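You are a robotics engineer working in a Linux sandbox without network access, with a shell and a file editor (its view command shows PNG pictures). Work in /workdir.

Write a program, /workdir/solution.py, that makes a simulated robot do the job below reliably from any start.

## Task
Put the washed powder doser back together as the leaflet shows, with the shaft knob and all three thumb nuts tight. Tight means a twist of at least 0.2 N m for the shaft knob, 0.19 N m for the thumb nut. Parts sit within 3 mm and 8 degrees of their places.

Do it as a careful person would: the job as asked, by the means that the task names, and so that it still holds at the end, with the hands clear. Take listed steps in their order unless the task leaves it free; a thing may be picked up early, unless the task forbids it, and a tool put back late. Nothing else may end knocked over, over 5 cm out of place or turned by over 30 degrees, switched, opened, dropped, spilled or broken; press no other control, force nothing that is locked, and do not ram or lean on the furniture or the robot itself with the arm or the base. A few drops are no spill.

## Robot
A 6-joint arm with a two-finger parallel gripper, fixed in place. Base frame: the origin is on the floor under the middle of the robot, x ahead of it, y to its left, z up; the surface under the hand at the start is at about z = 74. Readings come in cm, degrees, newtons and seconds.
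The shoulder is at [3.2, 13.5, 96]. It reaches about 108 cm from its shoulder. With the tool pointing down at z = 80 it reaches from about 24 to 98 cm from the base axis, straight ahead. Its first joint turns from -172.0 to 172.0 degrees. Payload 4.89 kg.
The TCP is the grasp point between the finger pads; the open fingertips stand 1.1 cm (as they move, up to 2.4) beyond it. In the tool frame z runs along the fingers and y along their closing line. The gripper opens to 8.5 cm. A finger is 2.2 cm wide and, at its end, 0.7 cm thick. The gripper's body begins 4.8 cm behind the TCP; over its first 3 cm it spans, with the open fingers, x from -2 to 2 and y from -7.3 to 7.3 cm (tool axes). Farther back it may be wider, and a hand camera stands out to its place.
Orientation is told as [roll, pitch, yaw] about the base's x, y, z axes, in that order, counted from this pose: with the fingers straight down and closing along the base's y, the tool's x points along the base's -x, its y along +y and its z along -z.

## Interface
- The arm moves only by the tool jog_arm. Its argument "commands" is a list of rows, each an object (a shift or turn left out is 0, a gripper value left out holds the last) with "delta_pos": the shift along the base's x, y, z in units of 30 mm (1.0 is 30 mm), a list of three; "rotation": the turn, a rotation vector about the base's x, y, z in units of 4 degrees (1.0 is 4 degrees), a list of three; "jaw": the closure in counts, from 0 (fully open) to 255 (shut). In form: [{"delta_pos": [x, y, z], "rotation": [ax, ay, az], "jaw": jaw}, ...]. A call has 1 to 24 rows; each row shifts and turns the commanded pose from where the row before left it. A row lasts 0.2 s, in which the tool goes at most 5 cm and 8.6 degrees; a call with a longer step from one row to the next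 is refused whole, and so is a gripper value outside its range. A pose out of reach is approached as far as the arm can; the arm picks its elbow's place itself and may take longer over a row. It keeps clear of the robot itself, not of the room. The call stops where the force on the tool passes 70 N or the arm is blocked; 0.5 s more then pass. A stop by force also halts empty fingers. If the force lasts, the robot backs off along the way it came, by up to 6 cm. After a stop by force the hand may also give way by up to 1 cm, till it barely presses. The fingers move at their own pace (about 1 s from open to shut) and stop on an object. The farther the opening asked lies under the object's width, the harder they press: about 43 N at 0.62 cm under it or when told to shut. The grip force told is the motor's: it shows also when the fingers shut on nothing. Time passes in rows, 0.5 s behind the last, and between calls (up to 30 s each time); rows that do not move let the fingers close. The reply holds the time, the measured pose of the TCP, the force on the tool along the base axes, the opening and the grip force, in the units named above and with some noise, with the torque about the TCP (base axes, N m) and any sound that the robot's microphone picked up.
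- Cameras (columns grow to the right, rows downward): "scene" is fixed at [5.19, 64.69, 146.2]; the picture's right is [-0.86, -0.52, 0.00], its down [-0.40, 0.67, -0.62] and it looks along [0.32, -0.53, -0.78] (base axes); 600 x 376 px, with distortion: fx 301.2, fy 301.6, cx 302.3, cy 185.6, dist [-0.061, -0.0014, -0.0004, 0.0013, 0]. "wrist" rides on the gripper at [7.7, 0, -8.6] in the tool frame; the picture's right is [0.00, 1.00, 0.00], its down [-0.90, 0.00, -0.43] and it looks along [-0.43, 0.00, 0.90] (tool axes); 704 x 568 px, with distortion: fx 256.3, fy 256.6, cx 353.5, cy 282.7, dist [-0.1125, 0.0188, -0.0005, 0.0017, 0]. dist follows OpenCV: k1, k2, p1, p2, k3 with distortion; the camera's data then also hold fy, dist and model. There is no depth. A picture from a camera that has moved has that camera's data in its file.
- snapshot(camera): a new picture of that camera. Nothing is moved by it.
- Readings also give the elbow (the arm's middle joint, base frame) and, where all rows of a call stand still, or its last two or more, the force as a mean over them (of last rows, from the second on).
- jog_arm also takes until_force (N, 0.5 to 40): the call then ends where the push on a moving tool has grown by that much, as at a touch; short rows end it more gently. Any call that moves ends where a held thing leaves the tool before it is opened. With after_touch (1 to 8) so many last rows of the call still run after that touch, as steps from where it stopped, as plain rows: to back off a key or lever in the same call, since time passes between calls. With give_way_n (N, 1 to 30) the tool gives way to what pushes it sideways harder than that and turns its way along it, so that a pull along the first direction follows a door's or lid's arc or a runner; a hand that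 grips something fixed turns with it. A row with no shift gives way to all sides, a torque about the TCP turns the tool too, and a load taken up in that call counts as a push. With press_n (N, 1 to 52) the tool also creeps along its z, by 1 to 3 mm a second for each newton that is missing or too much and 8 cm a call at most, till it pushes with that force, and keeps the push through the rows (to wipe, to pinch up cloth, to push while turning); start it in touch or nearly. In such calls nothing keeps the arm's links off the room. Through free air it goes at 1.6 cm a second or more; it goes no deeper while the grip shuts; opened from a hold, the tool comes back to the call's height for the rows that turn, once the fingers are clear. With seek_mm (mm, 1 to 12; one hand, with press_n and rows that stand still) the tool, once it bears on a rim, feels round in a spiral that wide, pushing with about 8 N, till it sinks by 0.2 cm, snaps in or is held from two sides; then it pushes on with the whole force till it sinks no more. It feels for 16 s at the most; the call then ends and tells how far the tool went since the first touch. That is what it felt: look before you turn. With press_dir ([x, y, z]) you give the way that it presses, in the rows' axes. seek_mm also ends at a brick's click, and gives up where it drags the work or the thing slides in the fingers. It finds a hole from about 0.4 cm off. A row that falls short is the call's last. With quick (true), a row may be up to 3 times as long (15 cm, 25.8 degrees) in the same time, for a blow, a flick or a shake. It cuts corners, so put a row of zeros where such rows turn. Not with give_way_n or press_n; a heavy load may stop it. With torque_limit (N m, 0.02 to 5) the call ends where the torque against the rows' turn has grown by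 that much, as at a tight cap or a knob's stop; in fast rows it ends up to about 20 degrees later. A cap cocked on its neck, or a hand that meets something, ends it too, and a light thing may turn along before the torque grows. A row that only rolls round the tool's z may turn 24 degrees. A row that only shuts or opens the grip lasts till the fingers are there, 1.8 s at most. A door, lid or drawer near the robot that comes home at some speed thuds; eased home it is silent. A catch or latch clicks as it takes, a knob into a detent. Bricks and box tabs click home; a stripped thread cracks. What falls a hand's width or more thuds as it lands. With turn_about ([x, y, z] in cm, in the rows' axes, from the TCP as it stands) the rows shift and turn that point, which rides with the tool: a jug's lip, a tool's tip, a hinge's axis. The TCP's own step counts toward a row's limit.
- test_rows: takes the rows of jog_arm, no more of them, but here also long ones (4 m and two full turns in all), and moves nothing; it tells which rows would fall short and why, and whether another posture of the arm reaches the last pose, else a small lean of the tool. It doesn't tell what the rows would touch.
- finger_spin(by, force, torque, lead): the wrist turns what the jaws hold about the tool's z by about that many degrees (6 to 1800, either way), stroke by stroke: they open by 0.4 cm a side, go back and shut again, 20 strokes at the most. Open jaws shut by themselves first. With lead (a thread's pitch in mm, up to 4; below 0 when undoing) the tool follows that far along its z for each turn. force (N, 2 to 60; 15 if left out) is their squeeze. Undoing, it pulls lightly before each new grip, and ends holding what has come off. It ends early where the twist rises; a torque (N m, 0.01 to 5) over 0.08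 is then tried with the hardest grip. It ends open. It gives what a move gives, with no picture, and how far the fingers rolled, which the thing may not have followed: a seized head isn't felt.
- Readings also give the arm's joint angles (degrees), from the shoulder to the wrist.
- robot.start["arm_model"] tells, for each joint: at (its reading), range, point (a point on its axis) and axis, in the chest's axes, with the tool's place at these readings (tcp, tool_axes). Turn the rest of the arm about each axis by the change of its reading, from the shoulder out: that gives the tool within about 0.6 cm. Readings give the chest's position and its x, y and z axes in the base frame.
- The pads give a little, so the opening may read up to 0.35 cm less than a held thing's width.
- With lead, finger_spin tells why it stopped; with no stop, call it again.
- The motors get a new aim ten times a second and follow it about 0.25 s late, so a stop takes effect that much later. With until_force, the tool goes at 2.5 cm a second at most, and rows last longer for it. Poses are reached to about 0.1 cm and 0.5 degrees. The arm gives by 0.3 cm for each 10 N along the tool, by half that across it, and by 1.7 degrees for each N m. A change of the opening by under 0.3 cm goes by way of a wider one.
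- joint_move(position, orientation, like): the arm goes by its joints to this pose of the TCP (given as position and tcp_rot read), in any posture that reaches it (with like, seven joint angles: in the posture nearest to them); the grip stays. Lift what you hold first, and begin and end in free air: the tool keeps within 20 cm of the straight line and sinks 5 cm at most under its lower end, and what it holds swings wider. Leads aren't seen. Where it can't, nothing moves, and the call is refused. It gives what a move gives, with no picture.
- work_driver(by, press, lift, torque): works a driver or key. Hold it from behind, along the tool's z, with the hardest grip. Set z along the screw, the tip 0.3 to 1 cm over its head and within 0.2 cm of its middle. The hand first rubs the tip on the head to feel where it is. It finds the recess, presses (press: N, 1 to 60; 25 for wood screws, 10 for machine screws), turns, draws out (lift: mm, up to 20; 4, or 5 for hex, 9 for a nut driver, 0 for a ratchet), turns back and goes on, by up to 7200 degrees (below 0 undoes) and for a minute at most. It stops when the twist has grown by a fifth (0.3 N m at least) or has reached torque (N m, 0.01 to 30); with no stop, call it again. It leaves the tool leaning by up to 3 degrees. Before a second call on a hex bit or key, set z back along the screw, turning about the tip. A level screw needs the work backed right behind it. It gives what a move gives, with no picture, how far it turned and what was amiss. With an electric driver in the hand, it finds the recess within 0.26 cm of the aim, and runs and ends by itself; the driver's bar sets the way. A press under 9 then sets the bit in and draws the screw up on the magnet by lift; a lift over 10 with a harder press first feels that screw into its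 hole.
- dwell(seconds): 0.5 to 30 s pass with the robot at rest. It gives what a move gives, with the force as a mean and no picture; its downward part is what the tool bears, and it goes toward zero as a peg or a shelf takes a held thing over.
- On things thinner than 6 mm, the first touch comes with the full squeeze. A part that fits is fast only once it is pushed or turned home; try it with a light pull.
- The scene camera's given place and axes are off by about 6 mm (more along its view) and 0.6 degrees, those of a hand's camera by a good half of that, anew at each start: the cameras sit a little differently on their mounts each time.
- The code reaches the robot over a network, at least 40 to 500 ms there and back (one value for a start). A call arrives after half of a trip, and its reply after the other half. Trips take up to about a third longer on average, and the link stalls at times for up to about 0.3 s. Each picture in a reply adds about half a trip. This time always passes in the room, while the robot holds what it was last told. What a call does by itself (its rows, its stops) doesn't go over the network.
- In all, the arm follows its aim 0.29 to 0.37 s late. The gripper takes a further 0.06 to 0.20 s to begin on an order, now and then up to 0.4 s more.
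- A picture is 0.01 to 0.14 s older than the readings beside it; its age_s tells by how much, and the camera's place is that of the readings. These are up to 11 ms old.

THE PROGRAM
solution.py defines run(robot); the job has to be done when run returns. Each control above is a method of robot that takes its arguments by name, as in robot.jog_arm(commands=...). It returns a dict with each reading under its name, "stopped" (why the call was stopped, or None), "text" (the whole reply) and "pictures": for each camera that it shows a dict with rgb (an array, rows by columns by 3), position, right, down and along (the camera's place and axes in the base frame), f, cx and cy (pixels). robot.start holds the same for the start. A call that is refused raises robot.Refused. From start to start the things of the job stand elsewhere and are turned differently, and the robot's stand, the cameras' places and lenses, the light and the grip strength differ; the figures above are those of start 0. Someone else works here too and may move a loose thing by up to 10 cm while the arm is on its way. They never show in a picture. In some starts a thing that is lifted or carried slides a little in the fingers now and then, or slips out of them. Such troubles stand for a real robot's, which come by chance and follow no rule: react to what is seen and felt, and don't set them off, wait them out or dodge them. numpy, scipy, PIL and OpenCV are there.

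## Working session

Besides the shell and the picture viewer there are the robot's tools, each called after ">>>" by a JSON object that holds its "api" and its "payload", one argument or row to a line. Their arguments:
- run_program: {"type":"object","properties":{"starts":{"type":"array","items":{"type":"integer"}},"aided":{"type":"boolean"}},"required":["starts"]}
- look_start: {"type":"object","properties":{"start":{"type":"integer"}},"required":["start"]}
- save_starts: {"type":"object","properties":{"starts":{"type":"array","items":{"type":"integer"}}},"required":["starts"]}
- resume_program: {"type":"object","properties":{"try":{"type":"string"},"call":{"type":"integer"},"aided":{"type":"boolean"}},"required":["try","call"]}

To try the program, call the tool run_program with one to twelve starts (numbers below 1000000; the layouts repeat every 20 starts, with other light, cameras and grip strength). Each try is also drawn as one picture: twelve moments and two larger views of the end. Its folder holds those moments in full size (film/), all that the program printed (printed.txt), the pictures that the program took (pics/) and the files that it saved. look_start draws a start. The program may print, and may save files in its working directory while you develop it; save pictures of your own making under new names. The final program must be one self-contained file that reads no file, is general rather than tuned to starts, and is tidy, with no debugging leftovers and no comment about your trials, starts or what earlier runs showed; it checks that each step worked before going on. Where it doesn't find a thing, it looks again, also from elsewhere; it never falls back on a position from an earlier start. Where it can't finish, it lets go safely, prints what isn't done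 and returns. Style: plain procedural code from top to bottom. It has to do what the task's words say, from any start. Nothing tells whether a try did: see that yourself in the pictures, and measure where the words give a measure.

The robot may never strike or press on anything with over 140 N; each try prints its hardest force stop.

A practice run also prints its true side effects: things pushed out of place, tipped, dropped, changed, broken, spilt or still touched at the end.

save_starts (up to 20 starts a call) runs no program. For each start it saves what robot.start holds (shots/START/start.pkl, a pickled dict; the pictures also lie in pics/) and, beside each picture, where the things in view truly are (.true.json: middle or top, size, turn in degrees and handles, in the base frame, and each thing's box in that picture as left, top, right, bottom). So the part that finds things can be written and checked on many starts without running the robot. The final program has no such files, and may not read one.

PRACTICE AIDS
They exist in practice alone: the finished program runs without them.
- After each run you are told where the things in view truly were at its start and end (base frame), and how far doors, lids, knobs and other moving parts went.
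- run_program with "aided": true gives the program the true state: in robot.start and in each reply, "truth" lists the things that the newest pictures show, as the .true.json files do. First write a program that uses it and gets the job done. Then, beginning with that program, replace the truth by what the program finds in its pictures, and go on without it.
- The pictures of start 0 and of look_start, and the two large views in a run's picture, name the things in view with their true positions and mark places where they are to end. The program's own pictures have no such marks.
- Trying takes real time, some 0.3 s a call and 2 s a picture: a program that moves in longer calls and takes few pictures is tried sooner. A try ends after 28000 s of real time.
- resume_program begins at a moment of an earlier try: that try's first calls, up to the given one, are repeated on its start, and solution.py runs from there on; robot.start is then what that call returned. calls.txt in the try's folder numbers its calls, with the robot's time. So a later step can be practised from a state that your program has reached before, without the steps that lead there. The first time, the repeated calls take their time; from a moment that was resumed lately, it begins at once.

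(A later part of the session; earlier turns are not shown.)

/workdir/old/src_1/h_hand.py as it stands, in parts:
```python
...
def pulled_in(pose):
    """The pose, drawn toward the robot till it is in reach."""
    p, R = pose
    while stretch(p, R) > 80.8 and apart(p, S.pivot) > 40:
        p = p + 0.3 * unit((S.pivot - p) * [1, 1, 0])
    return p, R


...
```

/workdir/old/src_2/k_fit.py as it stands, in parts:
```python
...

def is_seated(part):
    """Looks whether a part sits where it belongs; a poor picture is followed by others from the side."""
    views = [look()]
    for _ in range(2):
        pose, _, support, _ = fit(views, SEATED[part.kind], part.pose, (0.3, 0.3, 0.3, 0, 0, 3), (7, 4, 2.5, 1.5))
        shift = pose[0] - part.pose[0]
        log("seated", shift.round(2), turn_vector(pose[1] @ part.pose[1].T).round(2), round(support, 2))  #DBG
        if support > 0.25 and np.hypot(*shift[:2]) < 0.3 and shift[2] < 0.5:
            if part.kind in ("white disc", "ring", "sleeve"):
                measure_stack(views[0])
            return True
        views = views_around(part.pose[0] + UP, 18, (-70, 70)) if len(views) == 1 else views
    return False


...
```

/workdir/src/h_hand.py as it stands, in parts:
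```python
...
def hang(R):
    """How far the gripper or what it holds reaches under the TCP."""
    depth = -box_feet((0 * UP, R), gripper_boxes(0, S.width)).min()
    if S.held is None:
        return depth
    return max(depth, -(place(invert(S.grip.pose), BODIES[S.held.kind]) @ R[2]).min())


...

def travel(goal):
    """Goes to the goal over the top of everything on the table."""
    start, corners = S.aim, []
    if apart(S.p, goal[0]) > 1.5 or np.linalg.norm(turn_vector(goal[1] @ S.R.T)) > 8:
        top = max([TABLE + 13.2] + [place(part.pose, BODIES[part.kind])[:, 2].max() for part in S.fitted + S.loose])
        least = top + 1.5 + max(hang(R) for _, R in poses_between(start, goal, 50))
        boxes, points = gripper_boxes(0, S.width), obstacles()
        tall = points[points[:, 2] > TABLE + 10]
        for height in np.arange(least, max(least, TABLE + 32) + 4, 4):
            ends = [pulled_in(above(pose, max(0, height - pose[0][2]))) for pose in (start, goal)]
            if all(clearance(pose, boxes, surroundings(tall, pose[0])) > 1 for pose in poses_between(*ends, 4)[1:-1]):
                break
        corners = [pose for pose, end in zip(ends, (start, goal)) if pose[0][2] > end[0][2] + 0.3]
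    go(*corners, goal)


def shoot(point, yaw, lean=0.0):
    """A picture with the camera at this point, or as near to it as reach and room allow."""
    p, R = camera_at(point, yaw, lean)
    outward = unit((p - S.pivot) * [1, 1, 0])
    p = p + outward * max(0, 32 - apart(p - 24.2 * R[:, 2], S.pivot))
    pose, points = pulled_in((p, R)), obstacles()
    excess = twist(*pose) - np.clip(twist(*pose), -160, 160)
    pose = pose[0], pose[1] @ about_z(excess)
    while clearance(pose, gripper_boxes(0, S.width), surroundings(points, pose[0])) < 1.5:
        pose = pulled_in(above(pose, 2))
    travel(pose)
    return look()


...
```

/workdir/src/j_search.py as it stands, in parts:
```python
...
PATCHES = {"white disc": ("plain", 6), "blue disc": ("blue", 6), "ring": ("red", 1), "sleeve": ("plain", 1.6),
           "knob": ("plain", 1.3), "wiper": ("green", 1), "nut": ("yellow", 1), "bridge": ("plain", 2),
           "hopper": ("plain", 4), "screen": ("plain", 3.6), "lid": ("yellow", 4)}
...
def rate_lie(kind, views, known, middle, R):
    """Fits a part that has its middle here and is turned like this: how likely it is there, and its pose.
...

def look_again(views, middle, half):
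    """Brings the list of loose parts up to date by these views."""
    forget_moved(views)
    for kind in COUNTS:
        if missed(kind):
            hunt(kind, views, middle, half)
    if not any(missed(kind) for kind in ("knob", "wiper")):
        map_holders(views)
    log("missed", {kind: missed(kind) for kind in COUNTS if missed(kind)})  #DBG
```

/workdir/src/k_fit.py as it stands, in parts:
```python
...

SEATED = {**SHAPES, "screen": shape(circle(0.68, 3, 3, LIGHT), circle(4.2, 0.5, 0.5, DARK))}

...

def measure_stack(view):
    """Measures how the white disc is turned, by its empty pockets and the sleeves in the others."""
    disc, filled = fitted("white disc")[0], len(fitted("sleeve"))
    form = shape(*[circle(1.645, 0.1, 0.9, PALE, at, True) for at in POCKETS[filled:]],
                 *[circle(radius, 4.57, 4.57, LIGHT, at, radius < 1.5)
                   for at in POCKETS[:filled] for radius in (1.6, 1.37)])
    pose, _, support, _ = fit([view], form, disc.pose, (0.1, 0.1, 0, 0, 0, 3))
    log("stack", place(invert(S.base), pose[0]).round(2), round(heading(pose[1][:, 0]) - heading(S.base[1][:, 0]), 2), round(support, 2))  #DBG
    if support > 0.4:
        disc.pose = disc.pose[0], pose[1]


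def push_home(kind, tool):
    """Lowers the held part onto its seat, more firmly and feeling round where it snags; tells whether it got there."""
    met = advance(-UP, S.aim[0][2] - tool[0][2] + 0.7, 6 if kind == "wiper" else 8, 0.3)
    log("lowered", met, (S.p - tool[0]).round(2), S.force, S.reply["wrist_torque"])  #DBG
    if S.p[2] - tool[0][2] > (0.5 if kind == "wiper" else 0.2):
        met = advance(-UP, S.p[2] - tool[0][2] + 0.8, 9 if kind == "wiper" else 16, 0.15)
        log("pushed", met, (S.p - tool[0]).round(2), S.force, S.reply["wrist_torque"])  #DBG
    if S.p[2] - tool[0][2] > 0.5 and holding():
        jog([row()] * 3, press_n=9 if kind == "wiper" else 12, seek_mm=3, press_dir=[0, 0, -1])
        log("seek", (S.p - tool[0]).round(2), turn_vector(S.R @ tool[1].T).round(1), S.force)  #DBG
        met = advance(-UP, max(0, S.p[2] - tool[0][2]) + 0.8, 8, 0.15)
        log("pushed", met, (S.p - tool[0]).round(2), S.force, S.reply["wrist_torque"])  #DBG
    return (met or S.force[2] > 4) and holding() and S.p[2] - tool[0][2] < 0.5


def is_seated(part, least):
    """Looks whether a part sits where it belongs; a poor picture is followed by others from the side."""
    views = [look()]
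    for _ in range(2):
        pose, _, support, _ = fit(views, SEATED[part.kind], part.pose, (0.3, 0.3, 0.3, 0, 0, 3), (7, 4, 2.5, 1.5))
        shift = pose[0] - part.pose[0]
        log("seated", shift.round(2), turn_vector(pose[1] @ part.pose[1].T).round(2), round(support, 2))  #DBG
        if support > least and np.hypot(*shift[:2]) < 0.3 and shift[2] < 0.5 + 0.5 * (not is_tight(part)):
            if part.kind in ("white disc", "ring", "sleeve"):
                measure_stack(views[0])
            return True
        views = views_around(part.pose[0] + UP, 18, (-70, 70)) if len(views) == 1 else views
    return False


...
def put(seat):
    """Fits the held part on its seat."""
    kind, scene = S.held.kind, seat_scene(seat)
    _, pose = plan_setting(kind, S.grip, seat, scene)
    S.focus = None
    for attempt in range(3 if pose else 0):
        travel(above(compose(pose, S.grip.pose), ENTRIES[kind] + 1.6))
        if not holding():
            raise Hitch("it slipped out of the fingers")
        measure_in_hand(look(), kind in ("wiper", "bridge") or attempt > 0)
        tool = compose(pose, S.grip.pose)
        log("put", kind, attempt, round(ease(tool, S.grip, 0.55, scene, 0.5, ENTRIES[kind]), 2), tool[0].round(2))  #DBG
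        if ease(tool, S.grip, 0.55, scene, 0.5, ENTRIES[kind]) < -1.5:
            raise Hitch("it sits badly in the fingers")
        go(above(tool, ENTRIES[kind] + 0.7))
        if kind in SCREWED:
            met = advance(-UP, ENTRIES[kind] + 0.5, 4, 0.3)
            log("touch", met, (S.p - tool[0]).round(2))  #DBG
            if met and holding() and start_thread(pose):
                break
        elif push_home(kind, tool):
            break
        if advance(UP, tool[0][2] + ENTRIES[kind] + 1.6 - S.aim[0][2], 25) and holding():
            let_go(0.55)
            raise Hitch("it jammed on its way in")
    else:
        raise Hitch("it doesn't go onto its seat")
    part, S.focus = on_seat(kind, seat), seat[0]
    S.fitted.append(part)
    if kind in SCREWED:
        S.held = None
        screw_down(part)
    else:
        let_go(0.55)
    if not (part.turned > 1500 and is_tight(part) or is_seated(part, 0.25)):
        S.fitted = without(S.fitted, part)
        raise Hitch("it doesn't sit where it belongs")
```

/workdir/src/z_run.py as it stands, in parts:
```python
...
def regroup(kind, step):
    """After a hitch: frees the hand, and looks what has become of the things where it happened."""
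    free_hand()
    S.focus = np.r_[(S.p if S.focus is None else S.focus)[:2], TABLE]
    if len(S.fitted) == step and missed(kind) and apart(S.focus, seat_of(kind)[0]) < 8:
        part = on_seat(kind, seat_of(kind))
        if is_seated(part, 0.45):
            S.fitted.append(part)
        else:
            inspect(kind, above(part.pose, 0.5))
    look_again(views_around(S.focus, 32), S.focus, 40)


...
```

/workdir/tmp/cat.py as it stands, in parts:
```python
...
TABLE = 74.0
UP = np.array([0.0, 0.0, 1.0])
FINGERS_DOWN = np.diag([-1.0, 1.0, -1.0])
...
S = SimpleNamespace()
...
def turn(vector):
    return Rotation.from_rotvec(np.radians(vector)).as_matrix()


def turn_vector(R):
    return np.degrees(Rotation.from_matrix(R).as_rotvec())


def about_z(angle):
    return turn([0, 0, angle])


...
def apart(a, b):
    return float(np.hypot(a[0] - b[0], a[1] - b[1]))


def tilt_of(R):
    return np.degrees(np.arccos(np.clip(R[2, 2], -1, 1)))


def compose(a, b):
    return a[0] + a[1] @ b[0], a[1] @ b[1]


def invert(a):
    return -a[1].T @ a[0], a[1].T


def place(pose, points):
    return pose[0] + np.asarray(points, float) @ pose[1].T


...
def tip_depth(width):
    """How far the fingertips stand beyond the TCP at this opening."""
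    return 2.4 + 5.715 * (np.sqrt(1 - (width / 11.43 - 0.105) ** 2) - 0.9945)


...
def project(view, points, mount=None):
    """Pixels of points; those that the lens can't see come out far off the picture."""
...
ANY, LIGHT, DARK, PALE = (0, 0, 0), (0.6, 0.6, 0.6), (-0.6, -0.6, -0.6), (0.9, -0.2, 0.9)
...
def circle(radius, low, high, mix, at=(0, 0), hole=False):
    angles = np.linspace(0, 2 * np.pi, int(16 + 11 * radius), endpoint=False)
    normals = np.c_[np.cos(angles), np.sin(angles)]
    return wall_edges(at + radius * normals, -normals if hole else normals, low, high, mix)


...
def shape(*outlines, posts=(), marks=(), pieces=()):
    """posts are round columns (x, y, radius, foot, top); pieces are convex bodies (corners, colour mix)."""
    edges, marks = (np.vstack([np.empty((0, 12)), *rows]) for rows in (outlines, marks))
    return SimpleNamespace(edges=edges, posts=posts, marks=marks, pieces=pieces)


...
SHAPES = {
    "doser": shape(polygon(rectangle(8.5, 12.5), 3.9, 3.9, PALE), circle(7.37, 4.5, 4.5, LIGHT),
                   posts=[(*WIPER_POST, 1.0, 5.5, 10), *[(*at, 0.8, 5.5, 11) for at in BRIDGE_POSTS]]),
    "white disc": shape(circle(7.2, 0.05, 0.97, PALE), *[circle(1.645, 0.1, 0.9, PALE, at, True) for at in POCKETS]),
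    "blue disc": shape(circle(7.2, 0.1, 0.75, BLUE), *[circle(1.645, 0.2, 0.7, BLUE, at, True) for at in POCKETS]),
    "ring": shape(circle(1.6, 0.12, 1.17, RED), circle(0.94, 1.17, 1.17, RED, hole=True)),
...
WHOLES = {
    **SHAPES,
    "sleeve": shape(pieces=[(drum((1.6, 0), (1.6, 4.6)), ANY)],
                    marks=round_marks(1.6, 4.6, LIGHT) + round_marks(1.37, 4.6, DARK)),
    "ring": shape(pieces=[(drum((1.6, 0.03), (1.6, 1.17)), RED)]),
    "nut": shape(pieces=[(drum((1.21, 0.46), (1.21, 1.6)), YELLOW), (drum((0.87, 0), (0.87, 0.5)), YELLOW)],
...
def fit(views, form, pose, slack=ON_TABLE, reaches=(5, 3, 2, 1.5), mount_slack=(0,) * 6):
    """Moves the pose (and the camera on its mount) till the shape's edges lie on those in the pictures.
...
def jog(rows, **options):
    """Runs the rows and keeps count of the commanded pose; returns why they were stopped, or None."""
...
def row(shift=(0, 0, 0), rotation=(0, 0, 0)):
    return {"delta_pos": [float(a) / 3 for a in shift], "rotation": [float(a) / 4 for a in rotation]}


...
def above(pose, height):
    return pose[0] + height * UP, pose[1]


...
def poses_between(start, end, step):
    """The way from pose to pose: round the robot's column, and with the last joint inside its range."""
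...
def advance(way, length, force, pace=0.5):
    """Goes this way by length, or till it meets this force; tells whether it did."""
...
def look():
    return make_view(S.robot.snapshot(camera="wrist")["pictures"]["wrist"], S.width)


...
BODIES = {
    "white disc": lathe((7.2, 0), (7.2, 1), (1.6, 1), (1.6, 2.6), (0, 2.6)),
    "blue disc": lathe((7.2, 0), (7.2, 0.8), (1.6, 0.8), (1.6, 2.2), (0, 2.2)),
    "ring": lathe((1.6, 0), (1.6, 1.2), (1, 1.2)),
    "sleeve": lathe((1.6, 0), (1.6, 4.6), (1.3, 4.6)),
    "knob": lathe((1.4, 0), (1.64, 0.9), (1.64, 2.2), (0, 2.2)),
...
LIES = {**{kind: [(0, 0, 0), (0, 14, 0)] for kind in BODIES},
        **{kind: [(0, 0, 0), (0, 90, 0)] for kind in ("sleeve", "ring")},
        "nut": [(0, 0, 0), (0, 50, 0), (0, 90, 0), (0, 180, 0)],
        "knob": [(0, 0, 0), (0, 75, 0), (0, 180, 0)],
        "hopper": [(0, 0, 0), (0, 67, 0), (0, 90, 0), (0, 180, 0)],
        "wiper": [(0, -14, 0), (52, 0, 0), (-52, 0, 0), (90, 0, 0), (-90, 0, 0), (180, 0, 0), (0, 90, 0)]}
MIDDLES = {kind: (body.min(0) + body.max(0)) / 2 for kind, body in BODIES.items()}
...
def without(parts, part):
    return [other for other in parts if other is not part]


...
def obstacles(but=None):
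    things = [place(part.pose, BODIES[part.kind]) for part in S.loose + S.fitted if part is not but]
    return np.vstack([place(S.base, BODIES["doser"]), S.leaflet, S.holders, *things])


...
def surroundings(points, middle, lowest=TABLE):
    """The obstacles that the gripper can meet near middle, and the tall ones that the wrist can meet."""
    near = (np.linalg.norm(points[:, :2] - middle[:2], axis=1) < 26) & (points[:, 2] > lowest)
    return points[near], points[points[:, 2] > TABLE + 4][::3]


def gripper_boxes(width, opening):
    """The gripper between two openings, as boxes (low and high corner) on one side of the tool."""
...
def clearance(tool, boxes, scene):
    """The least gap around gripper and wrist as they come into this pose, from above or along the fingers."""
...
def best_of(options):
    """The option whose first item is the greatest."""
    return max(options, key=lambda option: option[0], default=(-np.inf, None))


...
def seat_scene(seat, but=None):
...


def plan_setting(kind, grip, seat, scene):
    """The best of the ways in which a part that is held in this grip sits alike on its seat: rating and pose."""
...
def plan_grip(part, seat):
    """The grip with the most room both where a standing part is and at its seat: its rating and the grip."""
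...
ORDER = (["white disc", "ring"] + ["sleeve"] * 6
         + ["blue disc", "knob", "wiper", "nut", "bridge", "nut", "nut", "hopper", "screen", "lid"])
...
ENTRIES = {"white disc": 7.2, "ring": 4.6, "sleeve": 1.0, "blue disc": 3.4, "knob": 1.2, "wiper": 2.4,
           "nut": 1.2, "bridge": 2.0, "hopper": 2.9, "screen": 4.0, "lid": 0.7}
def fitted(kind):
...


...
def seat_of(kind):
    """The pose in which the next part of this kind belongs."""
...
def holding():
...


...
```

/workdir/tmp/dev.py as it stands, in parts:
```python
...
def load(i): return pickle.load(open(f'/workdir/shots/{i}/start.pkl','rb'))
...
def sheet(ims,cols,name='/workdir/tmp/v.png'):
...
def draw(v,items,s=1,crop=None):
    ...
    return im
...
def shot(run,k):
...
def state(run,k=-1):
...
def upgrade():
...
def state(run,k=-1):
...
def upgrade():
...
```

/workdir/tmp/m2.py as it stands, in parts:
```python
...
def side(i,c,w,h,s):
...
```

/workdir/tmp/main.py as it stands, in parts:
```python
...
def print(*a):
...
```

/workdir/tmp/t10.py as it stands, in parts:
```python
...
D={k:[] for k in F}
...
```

```bash
cd /workdir; cat > tmp/t49.py <<'EOF'
exec(open('/workdir/tmp/dev.py').read())
cases=pickle.load(open('tmp/inhand.pkl','rb')); kind=sys.argv[1]; ims=[]
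a,b=SHAPES[kind],WHOLES[kind]
both=SimpleNamespace(edges=a.edges,posts=(),marks=b.marks[:0],pieces=b.pieces)
for r,k,kd,t,est,ch,sup,slid,first in cases:
    if kd!=kind or t[0]>8: continue
    v=shot(r,k); held=invert(v.d['grip']); origin,axes=compose(invert(v.tool),(v.origin,v.axes)); views=[SimpleNamespace(**{**vars(v),'origin':origin,'axes':axes})]
    s=f'{r} {k} lean{tilt_of(held[1]@FINGERS_DOWN):.0f} true {t.round(2)}'
    for form in (a,both):
        pose,_,support,n=fit(views,form,held,(.3,.3,.3,1,3,3),(7,4,2.5,1.5))
        s+=f' | {(place(pose,MIDDLES[kind])-place(held,MIDDLES[kind])).round(2)} foot {(pose[0]-held[0]).round(2)} {support:.2f}'
    print(s); ims.append(draw(views[0],[(both,pose)],2,(*project(views[0],place(pose,MIDDLES[kind])[None])[0],110)))
sheet(ims[-8:],4)
EOF
python3 tmp/t49.py hopper
```

```text
014_start13 104 lean0 true [ 0.01 -0.05  0.08] | [-0.02  0.03  0.06] foot [-0.03  0.02  0.06] 0.72 | [-0.01 -0.   -0.06] foot [-0.04  0.01 -0.06] 0.79
014_start4 101 lean0 true [ 0.03 -0.08 -0.03] | [0.02 0.   0.02] foot [0.04 0.   0.02] 0.77 | [ 0.02 -0.06 -0.13] foot [ 0.   -0.06 -0.13] 0.78
016_start12 168 lean0 true [ 0.08 -0.02  0.05] | [ 0.02 -0.01  0.07] foot [0.05 0.01 0.07] 0.95 | [0.03 0.03 0.03] foot [0.04 0.07 0.03] 0.80
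016_start17 91 lean0 true [-0.04  0.01  0.04] | [0.01 0.01 0.04] foot [0.02 0.   0.04] 0.68 | [-0.01 -0.02 -0.07] foot [-0.06 -0.02 -0.07] 0.67
016_start2 113 lean0 true [-0.07  0.02  0.12] | [-0.05  0.02  0.05] foot [-0.08  0.01  0.05] 0.65 | [-0.1   0.04 -0.03] foot [-0.19  0.05 -0.03] 0.69
016_start8 186 lean0 true [-0.06  0.07  0.04] | [-0.02 -0.02  0.04] foot [-0.03 -0.01  0.04] 0.97 | [-0.02  0.    0.02] foot [-0.04  0.03  0.02] 0.82
017_start0 99 lean0 true [0.03 0.01 0.01] | [ 0.   -0.01  0.02] foot [0.01 0.   0.02] 0.97 | [ 0.    0.02 -0.01] foot [ 0.01  0.05 -0.01] 0.81
017_start18 113 lean24 true [-0.1   0.17  0.18] | [0.02 0.04 0.02] foot [0.04 0.06 0.01] 0.75 | [-0.09  0.18  0.16] foot [-0.09  0.22  0.16] 0.73
017_start18 114 lean24 true [-0.25  0.14  0.18] | [-0.06 -0.04 -0.09] foot [-0.16 -0.01 -0.05] 0.73 | [-0.26  0.18  0.14] foot [-0.41  0.24  0.21] 0.73
017_start18 115 lean23 true [-0.51  0.16  0.34] | [-0.03 -0.12 -0.12] foot [-0.21 -0.09 -0.04] 0.62 | [-0.2  -0.16 -0.09] foot [-0.49 -0.21  0.02] 0.49
017_start18 125 lean0 true [-0.13 -0.01  0.06] | [-0.07  0.04  0.08] foot [-0.1   0.02  0.08] 0.88 | [-0.09  0.03  0.08] foot [-0.15 -0.    0.08] 0.72
017_start3 100 lean0 true [-0.02 -0.05  0.02] | [0.02 0.   0.02] foot [0.04 0.   0.02] 0.74 | [ 0.   -0.02 -0.11] foot [-0.02 -0.01 -0.11] 0.73
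017_start6 99 lean0 true [-0.16  0.05  0.08] | [-0.07  0.04  0.06] foot [-0.11  0.04  0.06] 0.74 | [-0.09  0.05 -0.03] foot [-0.17  0.06 -0.03] 0.72
017_start7 106 lean0 true [-0.02  0.04  0.08] | [-0.05 -0.02 -0.18] foot [-0.15  0.01 -0.18] 0.51 | [-0.01 -0.01 -0.07] foot [-0.05  0.   -0.08] 0.70
```

View /workdir/tmp/v.png

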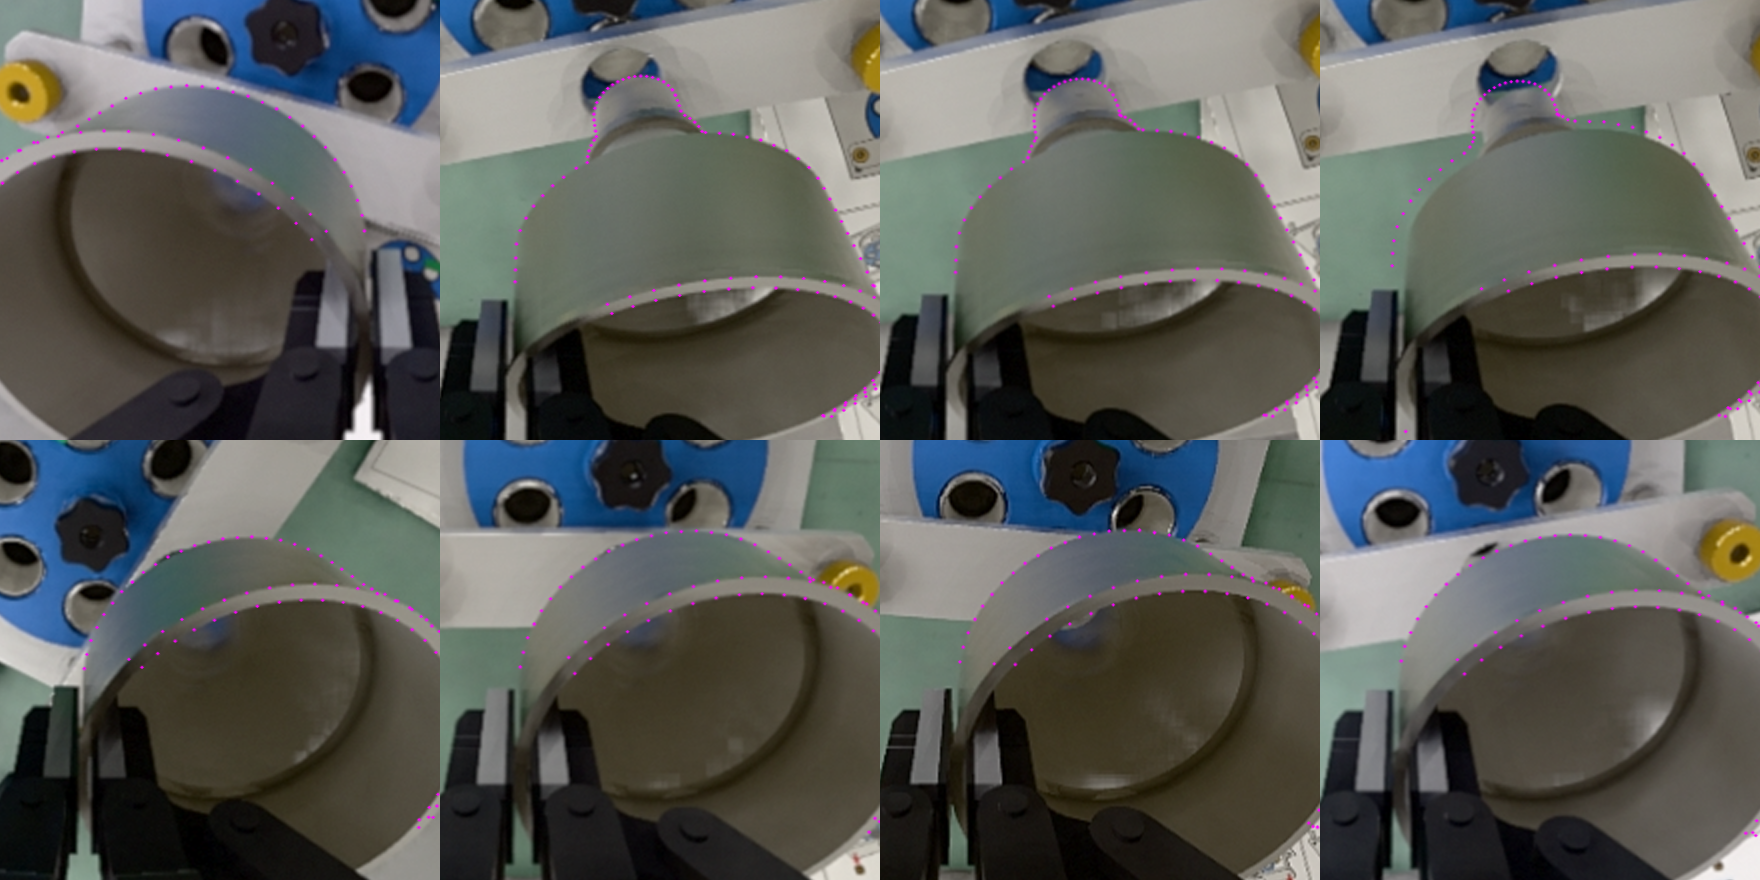

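```bash
cd /workdir; cat > tmp/t50.py <<'EOF'
exec(open('/workdir/tmp/dev.py').read())
cases=pickle.load(open('tmp/inhand.pkl','rb')); kind=sys.argv[1]; ims=[]
a,b=SHAPES[kind],WHOLES[kind]
both=SimpleNamespace(edges=a.edges,posts=(),marks=b.marks[:0],pieces=b.pieces)
E=[]
for r,k,kd,t,est,ch,sup,slid,first in cases:
    if kd!=kind or t[0]>8: continue
    v=shot(r,k); held=invert(v.d['grip']); origin,axes=compose(invert(v.tool),(v.origin,v.axes)); views=[SimpleNamespace(**{**vars(v),'origin':origin,'axes':axes})]
    s=f'{r} {k} lean{tilt_of(held[1]@FINGERS_DOWN):.0f} true {t.round(2)}'; e=[]
    for form,sl in ((a,(.3,.3,.3,0,3,3)),(both,(.3,.3,.3,0,3,3)),(both,(.1,.05,.3,0,1,0))):
        pose,_,support,n=fit(views,form,held,sl,(7,4,2.5,1.5)); m=place(pose,MIDDLES[kind])-place(held,MIDDLES[kind])
        s+=f' | {m.round(2)} foot {(pose[0]-held[0]).round(2)} {support:.2f}'; e.append([*(m-t),*(pose[0]-held[0]),support])
    E.append(e)
    if np.abs(np.array(e)[1:,3:5]).max()>.2 or np.abs(t).max()>.19: print(s); ims.append(draw(views[0],[(both,pose)],3,(*project(views[0],place(pose,MIDDLES[kind])[None])[0],60)))
E=np.array(E); print(np.abs(E).mean(0).round(2)); print(np.percentile(E[...,6],[0,10,50],axis=0))
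sheet(ims[-10:],5)
EOF
python3 tmp/t50.py sleeve
```

```text
014_start1 33 lean0 true [-0.05  0.11  0.43] | [0.15 0.01 0.15] foot [0.13 0.01 0.15] 0.65 | [0.04 0.   0.26] foot [-0.01  0.    0.26] 0.73 | [0.02 0.   0.3 ] foot [-0.01  0.    0.3 ] 0.71
014_start7 53 lean12 true [-0.01 -0.04 -0.01] | [ 0.07  0.06 -0.25] foot [ 0.03  0.07 -0.26] 0.17 | [ 0.28 -0.04 -0.19] foot [ 0.38 -0.04 -0.17] 0.51 | [-0.   -0.04 -0.05] foot [-0.04 -0.04 -0.06] 0.63
016_start12 63 lean12 true [0.14 0.05 0.2 ] | [0.21 0.02 0.05] foot [0.16 0.02 0.06] 0.78 | [0.12 0.02 0.22] foot [0.06 0.02 0.23] 0.60 | [0.07 0.01 0.32] foot [0.02 0.01 0.33] 0.58
017_start9 70 lean12 true [ 0.02  0.06 -0.06] | [-0.07  0.01  0.11] foot [-0.03  0.01  0.11] 0.41 | [0.1  0.02 0.  ] foot [0.21 0.02 0.02] 0.54 | [-0.02  0.01  0.05] foot [0.   0.01 0.06] 0.44
[[0.06 0.05 0.1  0.02 0.03 0.1  0.65]
 [0.06 0.04 0.08 0.09 0.02 0.07 0.7 ]
 [0.05 0.04 0.06 0.05 0.02 0.05 0.7 ]]
[[0.167 0.513 0.444]
 [0.469 0.591 0.586]
 [0.669 0.707 0.713]]
```

```bash
cd /workdir; python3 - <<'EOF'
def sub(f,a,b,n=1):
    s=open(f).read(); assert s.count(a)==n,(f,a,s.count(a)); open(f,'w').write(s.replace(a,b))
s=open('src/k_fit.py').read()
i=s.index('SEATED = '); j=s.index('def measure_stack')
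s=s[:i]+'''SEATED = {**SHAPES, "screen": shape(circle(0.68, 3, 3, LIGHT))}
IN_HAND = {**SHAPES, **{kind: shape(SHAPES[kind].edges, pieces=WHOLES[kind].pieces) for kind in ("sleeve", "hopper")}}


def measure_in_hand(loosely):
    """Measures where the held part is in the fingers: slid down at most or, loosely, shifted and turned too."""
    view, form, held = look(), IN_HAND[S.held.kind], invert(S.grip.pose)
    origin, axes = compose(invert(view.tool), (view.origin, view.axes))
    views, pads = [SimpleNamespace(**{**vars(view), "origin": origin, "axes": axes})], (tip_depth(S.width) - 0.5) * UP
    slack, starts = (0.05, 0.05, 0.4, 0, 0.7, 3), [(0, 0.6, 0)]
    if loosely:
        slack, starts = (0.3, 0.3, 0.3, 0.7, 3, 3), product((-0.5, 0, 0.5), (-0.6, 0, 0.6), (-10, 0, 10))
    fits = [fit(views, form, held, slack, (7, 4, 2.5, 1.5))]
    for x, z, pitch in starts if fits[0][2] < 0.55 else ():
        slid = compose((pads + (x, 0, z) - turn([0, pitch, 0]) @ pads, turn([0, pitch, 0])), held)
        fits.append(fit(views, form, slid, slack, (7, 4, 2.5, 1.5)))
    pose, _, support, _ = max(fits, key=lambda result: result[2] + 0.15 * (result is fits[0]))
    log("in hand", np.r_[pose[0] - held[0], turn_vector(pose[1] @ held[1].T)].round(2), round(support, 2), "w", S.width)  #DBG
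    if support > 0.45:
        S.grip.pose = invert(pose)


'''+s[j:]
i=s.index('def push_home'); j=s.index('def is_seated')
s=s[:i]+'''def push_home(kind, seat):
    """Lowers the held part onto its seat, more firmly and feeling round where it snags; tells whether it got there."""
    def excess():
        return compose((S.p, S.R), invert(S.grip.pose))[0] - seat[0]

    gentle = kind == "wiper"
    met = advance(-UP, excess()[2] + 0.7, 6 if gentle else 8, 0.3)
    log("lowered", met, excess().round(2), S.force, S.reply["wrist_torque"])  #DBG
    if abs(excess()[2]) < 0.2 or not holding():
        return met and holding()
    met = advance(-UP, max(0, excess()[2]) + 0.8, 9 if gentle else 16, 0.15)
    log("pushed", met, excess().round(2), S.force, S.reply["wrist_torque"])  #DBG
    if excess()[2] > 0.5 and holding():
        jog([row()] * 3, press_n=9 if gentle else 12, seek_mm=4, press_dir=[0, 0, -1])
        log("seek", excess().round(2), S.force)  #DBG
        met = advance(-UP, max(0, excess()[2]) + 0.8, 8, 0.15)
        log("pushed", met, excess().round(2), S.force, S.reply["wrist_torque"])  #DBG
    if not (holding() and (met or S.force[2] > 4)):
        return False
    measure_in_hand(True)
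    log("home", excess().round(2))  #DBG
    return excess()[2] < 0.5 and np.hypot(*excess()[:2]) < 0.45


'''+s[j:]
open('src/k_fit.py','w').write(s)
sub('src/k_fit.py','''measure_in_hand(look(), kind in ("wiper", "bridge") or attempt > 0)''','''measure_in_hand(kind in ("wiper", "bridge", "hopper") or attempt > 0)''')
sub('src/k_fit.py','elif push_home(kind, tool):','elif push_home(kind, pose):')
sub('src/k_fit.py','''def is_seated(part, least):
    """Looks whether a part sits where it belongs; a poor picture is followed by others from the side."""
    views = [look()]
''','''def is_seated(part, doubt=0.0):
    """Looks whether a part sits where it belongs; a poor picture is followed by others from the side."""
    views, least = [look()], doubt + (0.28 if part.kind in ("ring", "knob") else 0.42)
''')
sub('src/k_fit.py','is_seated(part, 0.25)','is_seated(part)')
sub('src/z_run.py','is_seated(part, 0.45)','is_seated(part, 0.05)')
EOF
cat > tmp/t51.py <<'EOF'
exec(open('/workdir/tmp/dev.py').read())
for r in sorted(glob.glob('runs/01[467]_start*')):
    r=r[5:]; L=open(f'runs/{r}/log.txt').read().split('\n'); n=[i for i,l in enumerate(L) if 'put screen' in l]
    if not n: continue
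    state(r); k=int([l for l in L[n[0]:] if ' seated ' in l][0].split()[2][1:-1]); seat=seat_of('screen')
    kh=int([l for l in L[:n[0]] if ' seated ' in l][-1].split()[2][1:-1]); s=r
    for ks in ([k],[kh]):
        pose,_,sup,cnt=fit([shot(r,q) for q in ks],SEATED['screen'],seat,(0.3,0.3,0.3,0,0,3),(7,4,2.5,1.5)); s+=f' {(pose[0]-seat[0]).round(2)} {sup:.2f} {cnt}'
    print(s)
cases=pickle.load(open('tmp/inhand.pkl','rb')); import collections; D=collections.defaultdict(list)
def log(*a): global LAST; LAST=a
for r,k,kind,t,est,ch,sup,slid,first in cases:
    if not first or r.startswith('014_start1') and kind=='knob': continue
    v=shot(r,k); look=lambda:v; S.held=SimpleNamespace(kind=kind); S.grip=SimpleNamespace(pose=v.d['grip']); S.width=v.width
    if np.abs(t).max()>2: t=np.zeros(3)
    measure_in_hand(kind in('wiper','bridge','hopper')); m=place(invert(S.grip.pose),MIDDLES[kind])-place(invert(v.d['grip']),MIDDLES[kind])
    D[kind].append([*(m-t),*m,LAST[1][5],LAST[2]])
    if (np.abs(m-t)>(.17,.17,.25)).any(): print(r,k,kind,t.round(2),m.round(2),LAST[1:3])
for kind,E in D.items(): E=np.array(E); print(kind,len(E),'rms err',np.sqrt((E[:,:3]**2).mean(0)).round(2),'max change',np.abs(E[:,3:7]).max(0).round(2),'support',np.percentile(E[:,7],[0,10,50]).round(2))
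EOF
python3 tmp/t51.py
```

```text
014_start13 [-0.04 -0.01 -0.  ] 1.00 23 [0.01 0.   0.  ] 0.00 23
014_start4 [-0.03 -0.02 -0.01] 1.00 23 [ 0.01 -0.    0.01] 0.01 23
016_start12 [ 0.12 -0.1   0.08] 1.00 23 [0. 0. 0.] 0.00 23
016_start17 [-0.05 -0.02  0.07] 1.00 23 [ 0.    0.01 -0.  ] 0.01 23
016_start2 [-0.11  0.06 -0.04] 1.00 23 [0. 0. 0.] 0.00 23
016_start8 [-0.16  0.02 -0.04] 1.00 23 [0. 0. 0.] 0.00 23
017_start0 [-0.05  0.02  0.05] 1.00 23 [0. 0. 0.] 0.00 23
017_start18 [0.07 0.07 0.03] 1.00 23 [0. 0. 0.] 0.00 23
017_start3 [-0.09  0.04  0.02] 1.00 23 [0. 0. 0.] 0.00 23
017_start6 [-0.01  0.08 -0.05] 1.00 23 [0. 0. 0.] 0.00 23
017_start7 [-0.15 -0.06 -0.01] 1.00 23 [ 0. -0.  0.] 0.00 23
014_start7 86 bridge [-0.59  0.1  -0.  ] [0. 0. 0.] (array([-0.12,  0.  , -0.34, -0.02,  3.1 , -0.24]), 0.2)
white disc 16 rms err [0.05 0.05 0.04] max change [0.03 0.02 0.51 2.38] support [0.46 0.46 0.56]
ring 16 rms err [0.04 0.05 0.04] max change [0.01 0.02 0.03 0.21] support [0.53 0.56 0.64]
sleeve 95 rms err [0.05 0.05 0.05] max change [0.05 0.06 0.37 1.05] support [0.48 0.56 0.7 ]
blue disc 17 rms err [0.04 0.06 0.03] max change [0.02 0.02 0.54 3.6 ] support [0.76 0.81 0.88]
wiper 14 rms err [0.05 0.04 0.09] max change [0.09 0.23 0.14 1.53] support [0.71 0.73 0.82]
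nut 37 rms err [0.02 0.02 0.03] max change [0.01 0.01 0.31 0.  ] support [0.75 0.88 1.  ]
bridge 14 rms err [0.18 0.07 0.09] max change [0.08 0.08 0.6  0.68] support [0.2  0.57 0.68]
hopper 12 rms err [0.03 0.04 0.1 ] max change [0.1  0.18 0.16 0.85] support [0.65 0.69 0.72]
screen 11 rms err [0.03 0.06 0.06] max change [0.05 0.02 0.23 0.43] support [0.7  0.71 0.82]
lid 10 rms err [0.05 0.05 0.04] max change [0.03 0.02 0.05 0.15] support [0.86 0.94 0.99]
knob 14 rms err [0.04 0.04 0.03] max change [0.01 0.01 0.05 0.5 ] support [0.87 0.9  0.91]
```

```bash
cd /workdir; python3 - <<'EOF'
def sub(f,a,b,n=1):
    s=open(f).read(); assert s.count(a)==n,(f,a,s.count(a)); open(f,'w').write(s.replace(a,b))
sub('src/k_fit.py','''    if abs(excess()[2]) < 0.2 or not holding():
        return met and holding()
    met = advance(-UP, max(0, excess()[2]) + 0.8, 9 if gentle else 16, 0.15)
    log("pushed", met, excess().round(2), S.force, S.reply["wrist_torque"])  #DBG
''','''    if met and abs(excess()[2]) < 0.2:
        return holding()
    if excess()[2] > (0.4 if gentle else 0.2) and holding():
        met = advance(-UP, excess()[2] + 0.8, 9 if gentle else 16, 0.15)
        log("pushed", met, excess().round(2), S.force, S.reply["wrist_torque"])  #DBG
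''')
s=open('src/h_hand.py').read()
i=s.index('def travel'); j=s.index('def shoot')
s=s[:i]+'''def is_clear(way, points):
    """Whether the gripper and what it holds keep their distance from these points in all poses of the way."""
    boxes, beside = gripper_boxes(0, S.width), cKDTree(points)
    load = place(invert(S.grip.pose), BODIES[S.held.kind][::3]) if S.held else np.zeros((1, 3))
    return all(beside.query(place(pose, load), distance_upper_bound=2)[0].min() > 1.7
               and clearance(pose, boxes, surroundings(points, pose[0])) > 1.2 for pose in way)


def travel(goal):
    """Goes to the goal: with empty hand over the top of everything, with a part no higher than need be."""
    start, corners = S.aim, []
    if apart(S.p, goal[0]) > 1.5 or np.linalg.norm(turn_vector(goal[1] @ S.R.T)) > 8:
        points, depth = obstacles(), max(hang(R) for _, R in poses_between(start, goal, 50))
        top = max([TABLE + 13.2] + [place(part.pose, BODIES[part.kind])[:, 2].max() for part in S.fitted + S.loose])
        least = (TABLE + 5 if S.held else top + 1.5) + depth
        for height in np.arange(least, max(top + 1.5 + depth, TABLE + 32) + 2.5, 2.5):
            ends = [pulled_in(above(pose, max(0, height - pose[0][2]))) for pose in (start, goal)]
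            if is_clear(poses_between(*ends, 2)[1:-1], points[points[:, 2] > TABLE + 2]):
                break
        corners = [pose for pose, end in zip(ends, (start, goal)) if pose[0][2] > end[0][2] + 0.3]
    go(*corners, goal)


'''+s[j:]
open('src/h_hand.py','w').write(s)
EOF
cat > tmp/t52.py <<'EOF'
exec(open('/workdir/tmp/dev.py').read())
def go(*poses,**k): global P; P=poses
for i in map(int,sys.argv[1:]):
    vars(S).update(pickle.load(open(f'tmp/S{i}.pkl','rb'))); S.held=None; upgrade(); s=f'start {i}'; T=[]
    for kind in ORDER:
        seat=seat_of(kind); parts=[p for p in S.loose if p.kind==kind]; best=(-np.inf,None,None)
        for p in parts[:2]: best=best_of([best,(*plan_grip(p,seat),p)])
        r,g,p=best
        if g is None: p=parts[0]
        S.loose=without(S.loose,p)
        if g:
            S.held,S.grip,S.width=p,g,g.width; S.aim=above(compose(p.pose,g.pose),3.5); S.p,S.R=S.aim
            pose=plan_setting(kind,g,seat,seat_scene(seat))[1]; t0=time.time(); goal=above(compose(pose,g.pose),ENTRIES[kind]+1.6); travel(goal); T.append(time.time()-t0)
            s+=f' | {kind[:5]} '+','.join(f'{compose(q,invert(g.pose))[0][2]-TABLE:.0f}' for q in P); S.held=None
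        p.pose=seat; S.fitted.append(p)
    print(s,np.round(np.max(T),1),np.round(np.mean(T),1))
EOF
python3 tmp/t52.py 0 9 13 18
```

```text
start 0 | white 15,15,13 | ring 15,15,13 | sleev 15,15,7 | sleev 15,15,7 | sleev 15,15,7 | sleev 15,15,7 | sleev 15,15,7 | sleev 15,15,7 | blue  15,15,13 | knob 12,13 | wiper 17,16,14 | nut 12,14 | bridg 15,15 | nut 12,15 | nut 12,15 | hoppe 18,18,14 | scree 22,22 | lid 23,22 2.6 0.8
start 9 | white 15,15,13 | ring 15,15,13 | sleev 15,15,7 | sleev 15,15,7 | sleev 13,13,7 | sleev 15,15,7 | sleev 13,13,7 | sleev 15,15,7 | blue  15,15,13 | knob 15,15,13 | wiper 14,14 | nut 10,14 | bridg 15,15 | nut 15,15 | nut 12,15 | hoppe 18,18,14 | scree 22,22 | lid 22,22 1.3 0.5
start 13 | white 15,15,13 | ring 15,15,13 | sleev 15,15,7 | sleev 15,15,7 | sleev 15,15,7 | sleev 15,15,7 | sleev 15,15,7 | sleev 15,15,7 | blue  15,15,13 | knob 15,15,13 | wiper 16,16,14 | nut 15,15,14 | bridg 15,15 | nut 10,15 | hoppe 18,18,14 | scree 22,22 | lid 22,22 1.8 0.6
start 18 | white 15,15,13 | ring 15,15,13 | sleev 12,12,7 | sleev 15,15,7 | sleev 15,15,7 | sleev 15,15,7 | sleev 15,15,7 | sleev 15,15,7 | blue  15,15,13 | knob 15,15,13 | wiper 17,17,14 | nut 10,14 | bridg 15,15 | nut 15,15 | hoppe 18,18,14 | scree 23,22 | lid 23,23,22 1.5 0.5
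```

```bash
cd /workdir; python3 - <<'EOF'
def sub(f,a,b,n=1):
    s=open(f).read(); assert s.count(a)==n,(f,a,s.count(a)); open(f,'w').write(s.replace(a,b))
sub('src/h_hand.py','is_clear(poses_between(*ends, 2)[1:-1], ','is_clear(poses_between(*ends, 2)[-2:0:-1], ')
sub('src/j_search.py','''def look_again(''','''def lies_on_doser(kind):
    """Middles and turns with which a part may have come to rest on the doser, all over it."""
    points, step = obstacles(), max(1.5, 0.5 * PATCHES[kind][1])
    cells, levels = np.rint(2 * (points[:, :2] - S.base[0][:2])).astype(int) + 60, np.full((120, 120), TABLE)
    inside = ((cells >= 0) & (cells < 120)).all(1)
    np.maximum.at(levels, tuple(cells[inside].T), points[inside, 2])
    spots = place(S.base, [(u, v, 0) for u in np.arange(-9, 9.1, step) for v in np.arange(-12, 12.1, step)])
    for lie in dict.fromkeys(LIES[kind] + [(0, 45, 0)] * (kind == "sleeve")):
        for yaw in range(0, 360, 30) if lie[1] % 180 or kind in ("wiper", "bridge") else (0,):
            R = about_z(yaw) @ turn(lie)
            body = (BODIES[kind] - MIDDLES[kind]) @ R.T
            for spot in spots:
                cells = np.rint(2 * (spot + body - S.base[0])[:, :2]).astype(int) + 60
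                yield np.r_[spot[:2], np.percentile(levels[tuple(cells.T)] - body[:, 2], 90)], R


def comb_doser(kind):
    """Looks for a part on the doser, where its colour doesn't stand out, by its outline alone."""
    views, known = views_around(S.base[0] + 6 * UP, 22), cKDTree(obstacles())
    rough = [fit(views, WHOLES[kind], (middle - R @ MIDDLES[kind], R), (1, 1, 1, 20, 20, 20), (9, 5, 2.5))
             for middle, R in lies_on_doser(kind)]
    options = [rate_lie(kind, views, known, place(pose, MIDDLES[kind]), pose[1])
               for pose, _, support, _ in sorted(rough, key=lambda result: -result[2]) if support > 0.3]
    return sorted(options, key=lambda option: -option[0])


def look_again(''')
EOF
cat > tmp/t53.py <<'EOF'
exec(open('/workdir/tmp/dev.py').read())
r=sys.argv[1]; ks=list(map(int,sys.argv[2:])); state(r); upgrade()
V=[shot(r,k) for k in ks]; d=V[-1].d
S.loose=[SimpleNamespace(kind=k,pose=p) for k,p in d['loose']]; S.fitted=[SimpleNamespace(kind=k,pose=p) for k,p in d['fitted']]
print([k for k,_ in d['fitted']],[t['centre'] for v in V[-1:] for t in v.d['truth'] if t['name']=='dosing sleeve' and apart(t['centre'],S.base[0])<14])
views_around=lambda *a:V
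t0=time.time(); print(len(list(lies_on_doser('sleeve'))),time.time()-t0); O=comb_doser('sleeve'); print(len(O),time.time()-t0)
seen=[]
for s,pose in O:
    m=place(pose,MIDDLES['sleeve'])
    if all(np.linalg.norm(m-q)>1 for q,_ in seen): seen.append((m,pose)); print(round(s,2),m.round(1),round(tilt_of(pose[1])),sum(np.linalg.norm(place(p,MIDDLES['sleeve'])-m)<.4 for _,p in O))
    if len(seen)>4: break
sheet([draw(v,[(WHOLES['sleeve'],seen[0][1])],2,(*project(v,(S.base[0]+6*UP)[None])[0],130)) for v in V],3)
EOF
python3 tmp/t53.py 015_start1 99 100 101
```

```text
[] [[68.0, -41.5, 76.3]]
5525 0.7158515453338623
524 153.21628499031067
0.55 [ 66.1 -36.1  80.4] 81 3
0.51 [ 65.9 -35.3  81.1] 55 1
0.51 [ 66.6 -37.6  79. ] 55 4
0.48 [ 65.5 -38.4  79.1] 52 1
0.47 [ 71.9 -27.9  80.6] 88 3
```

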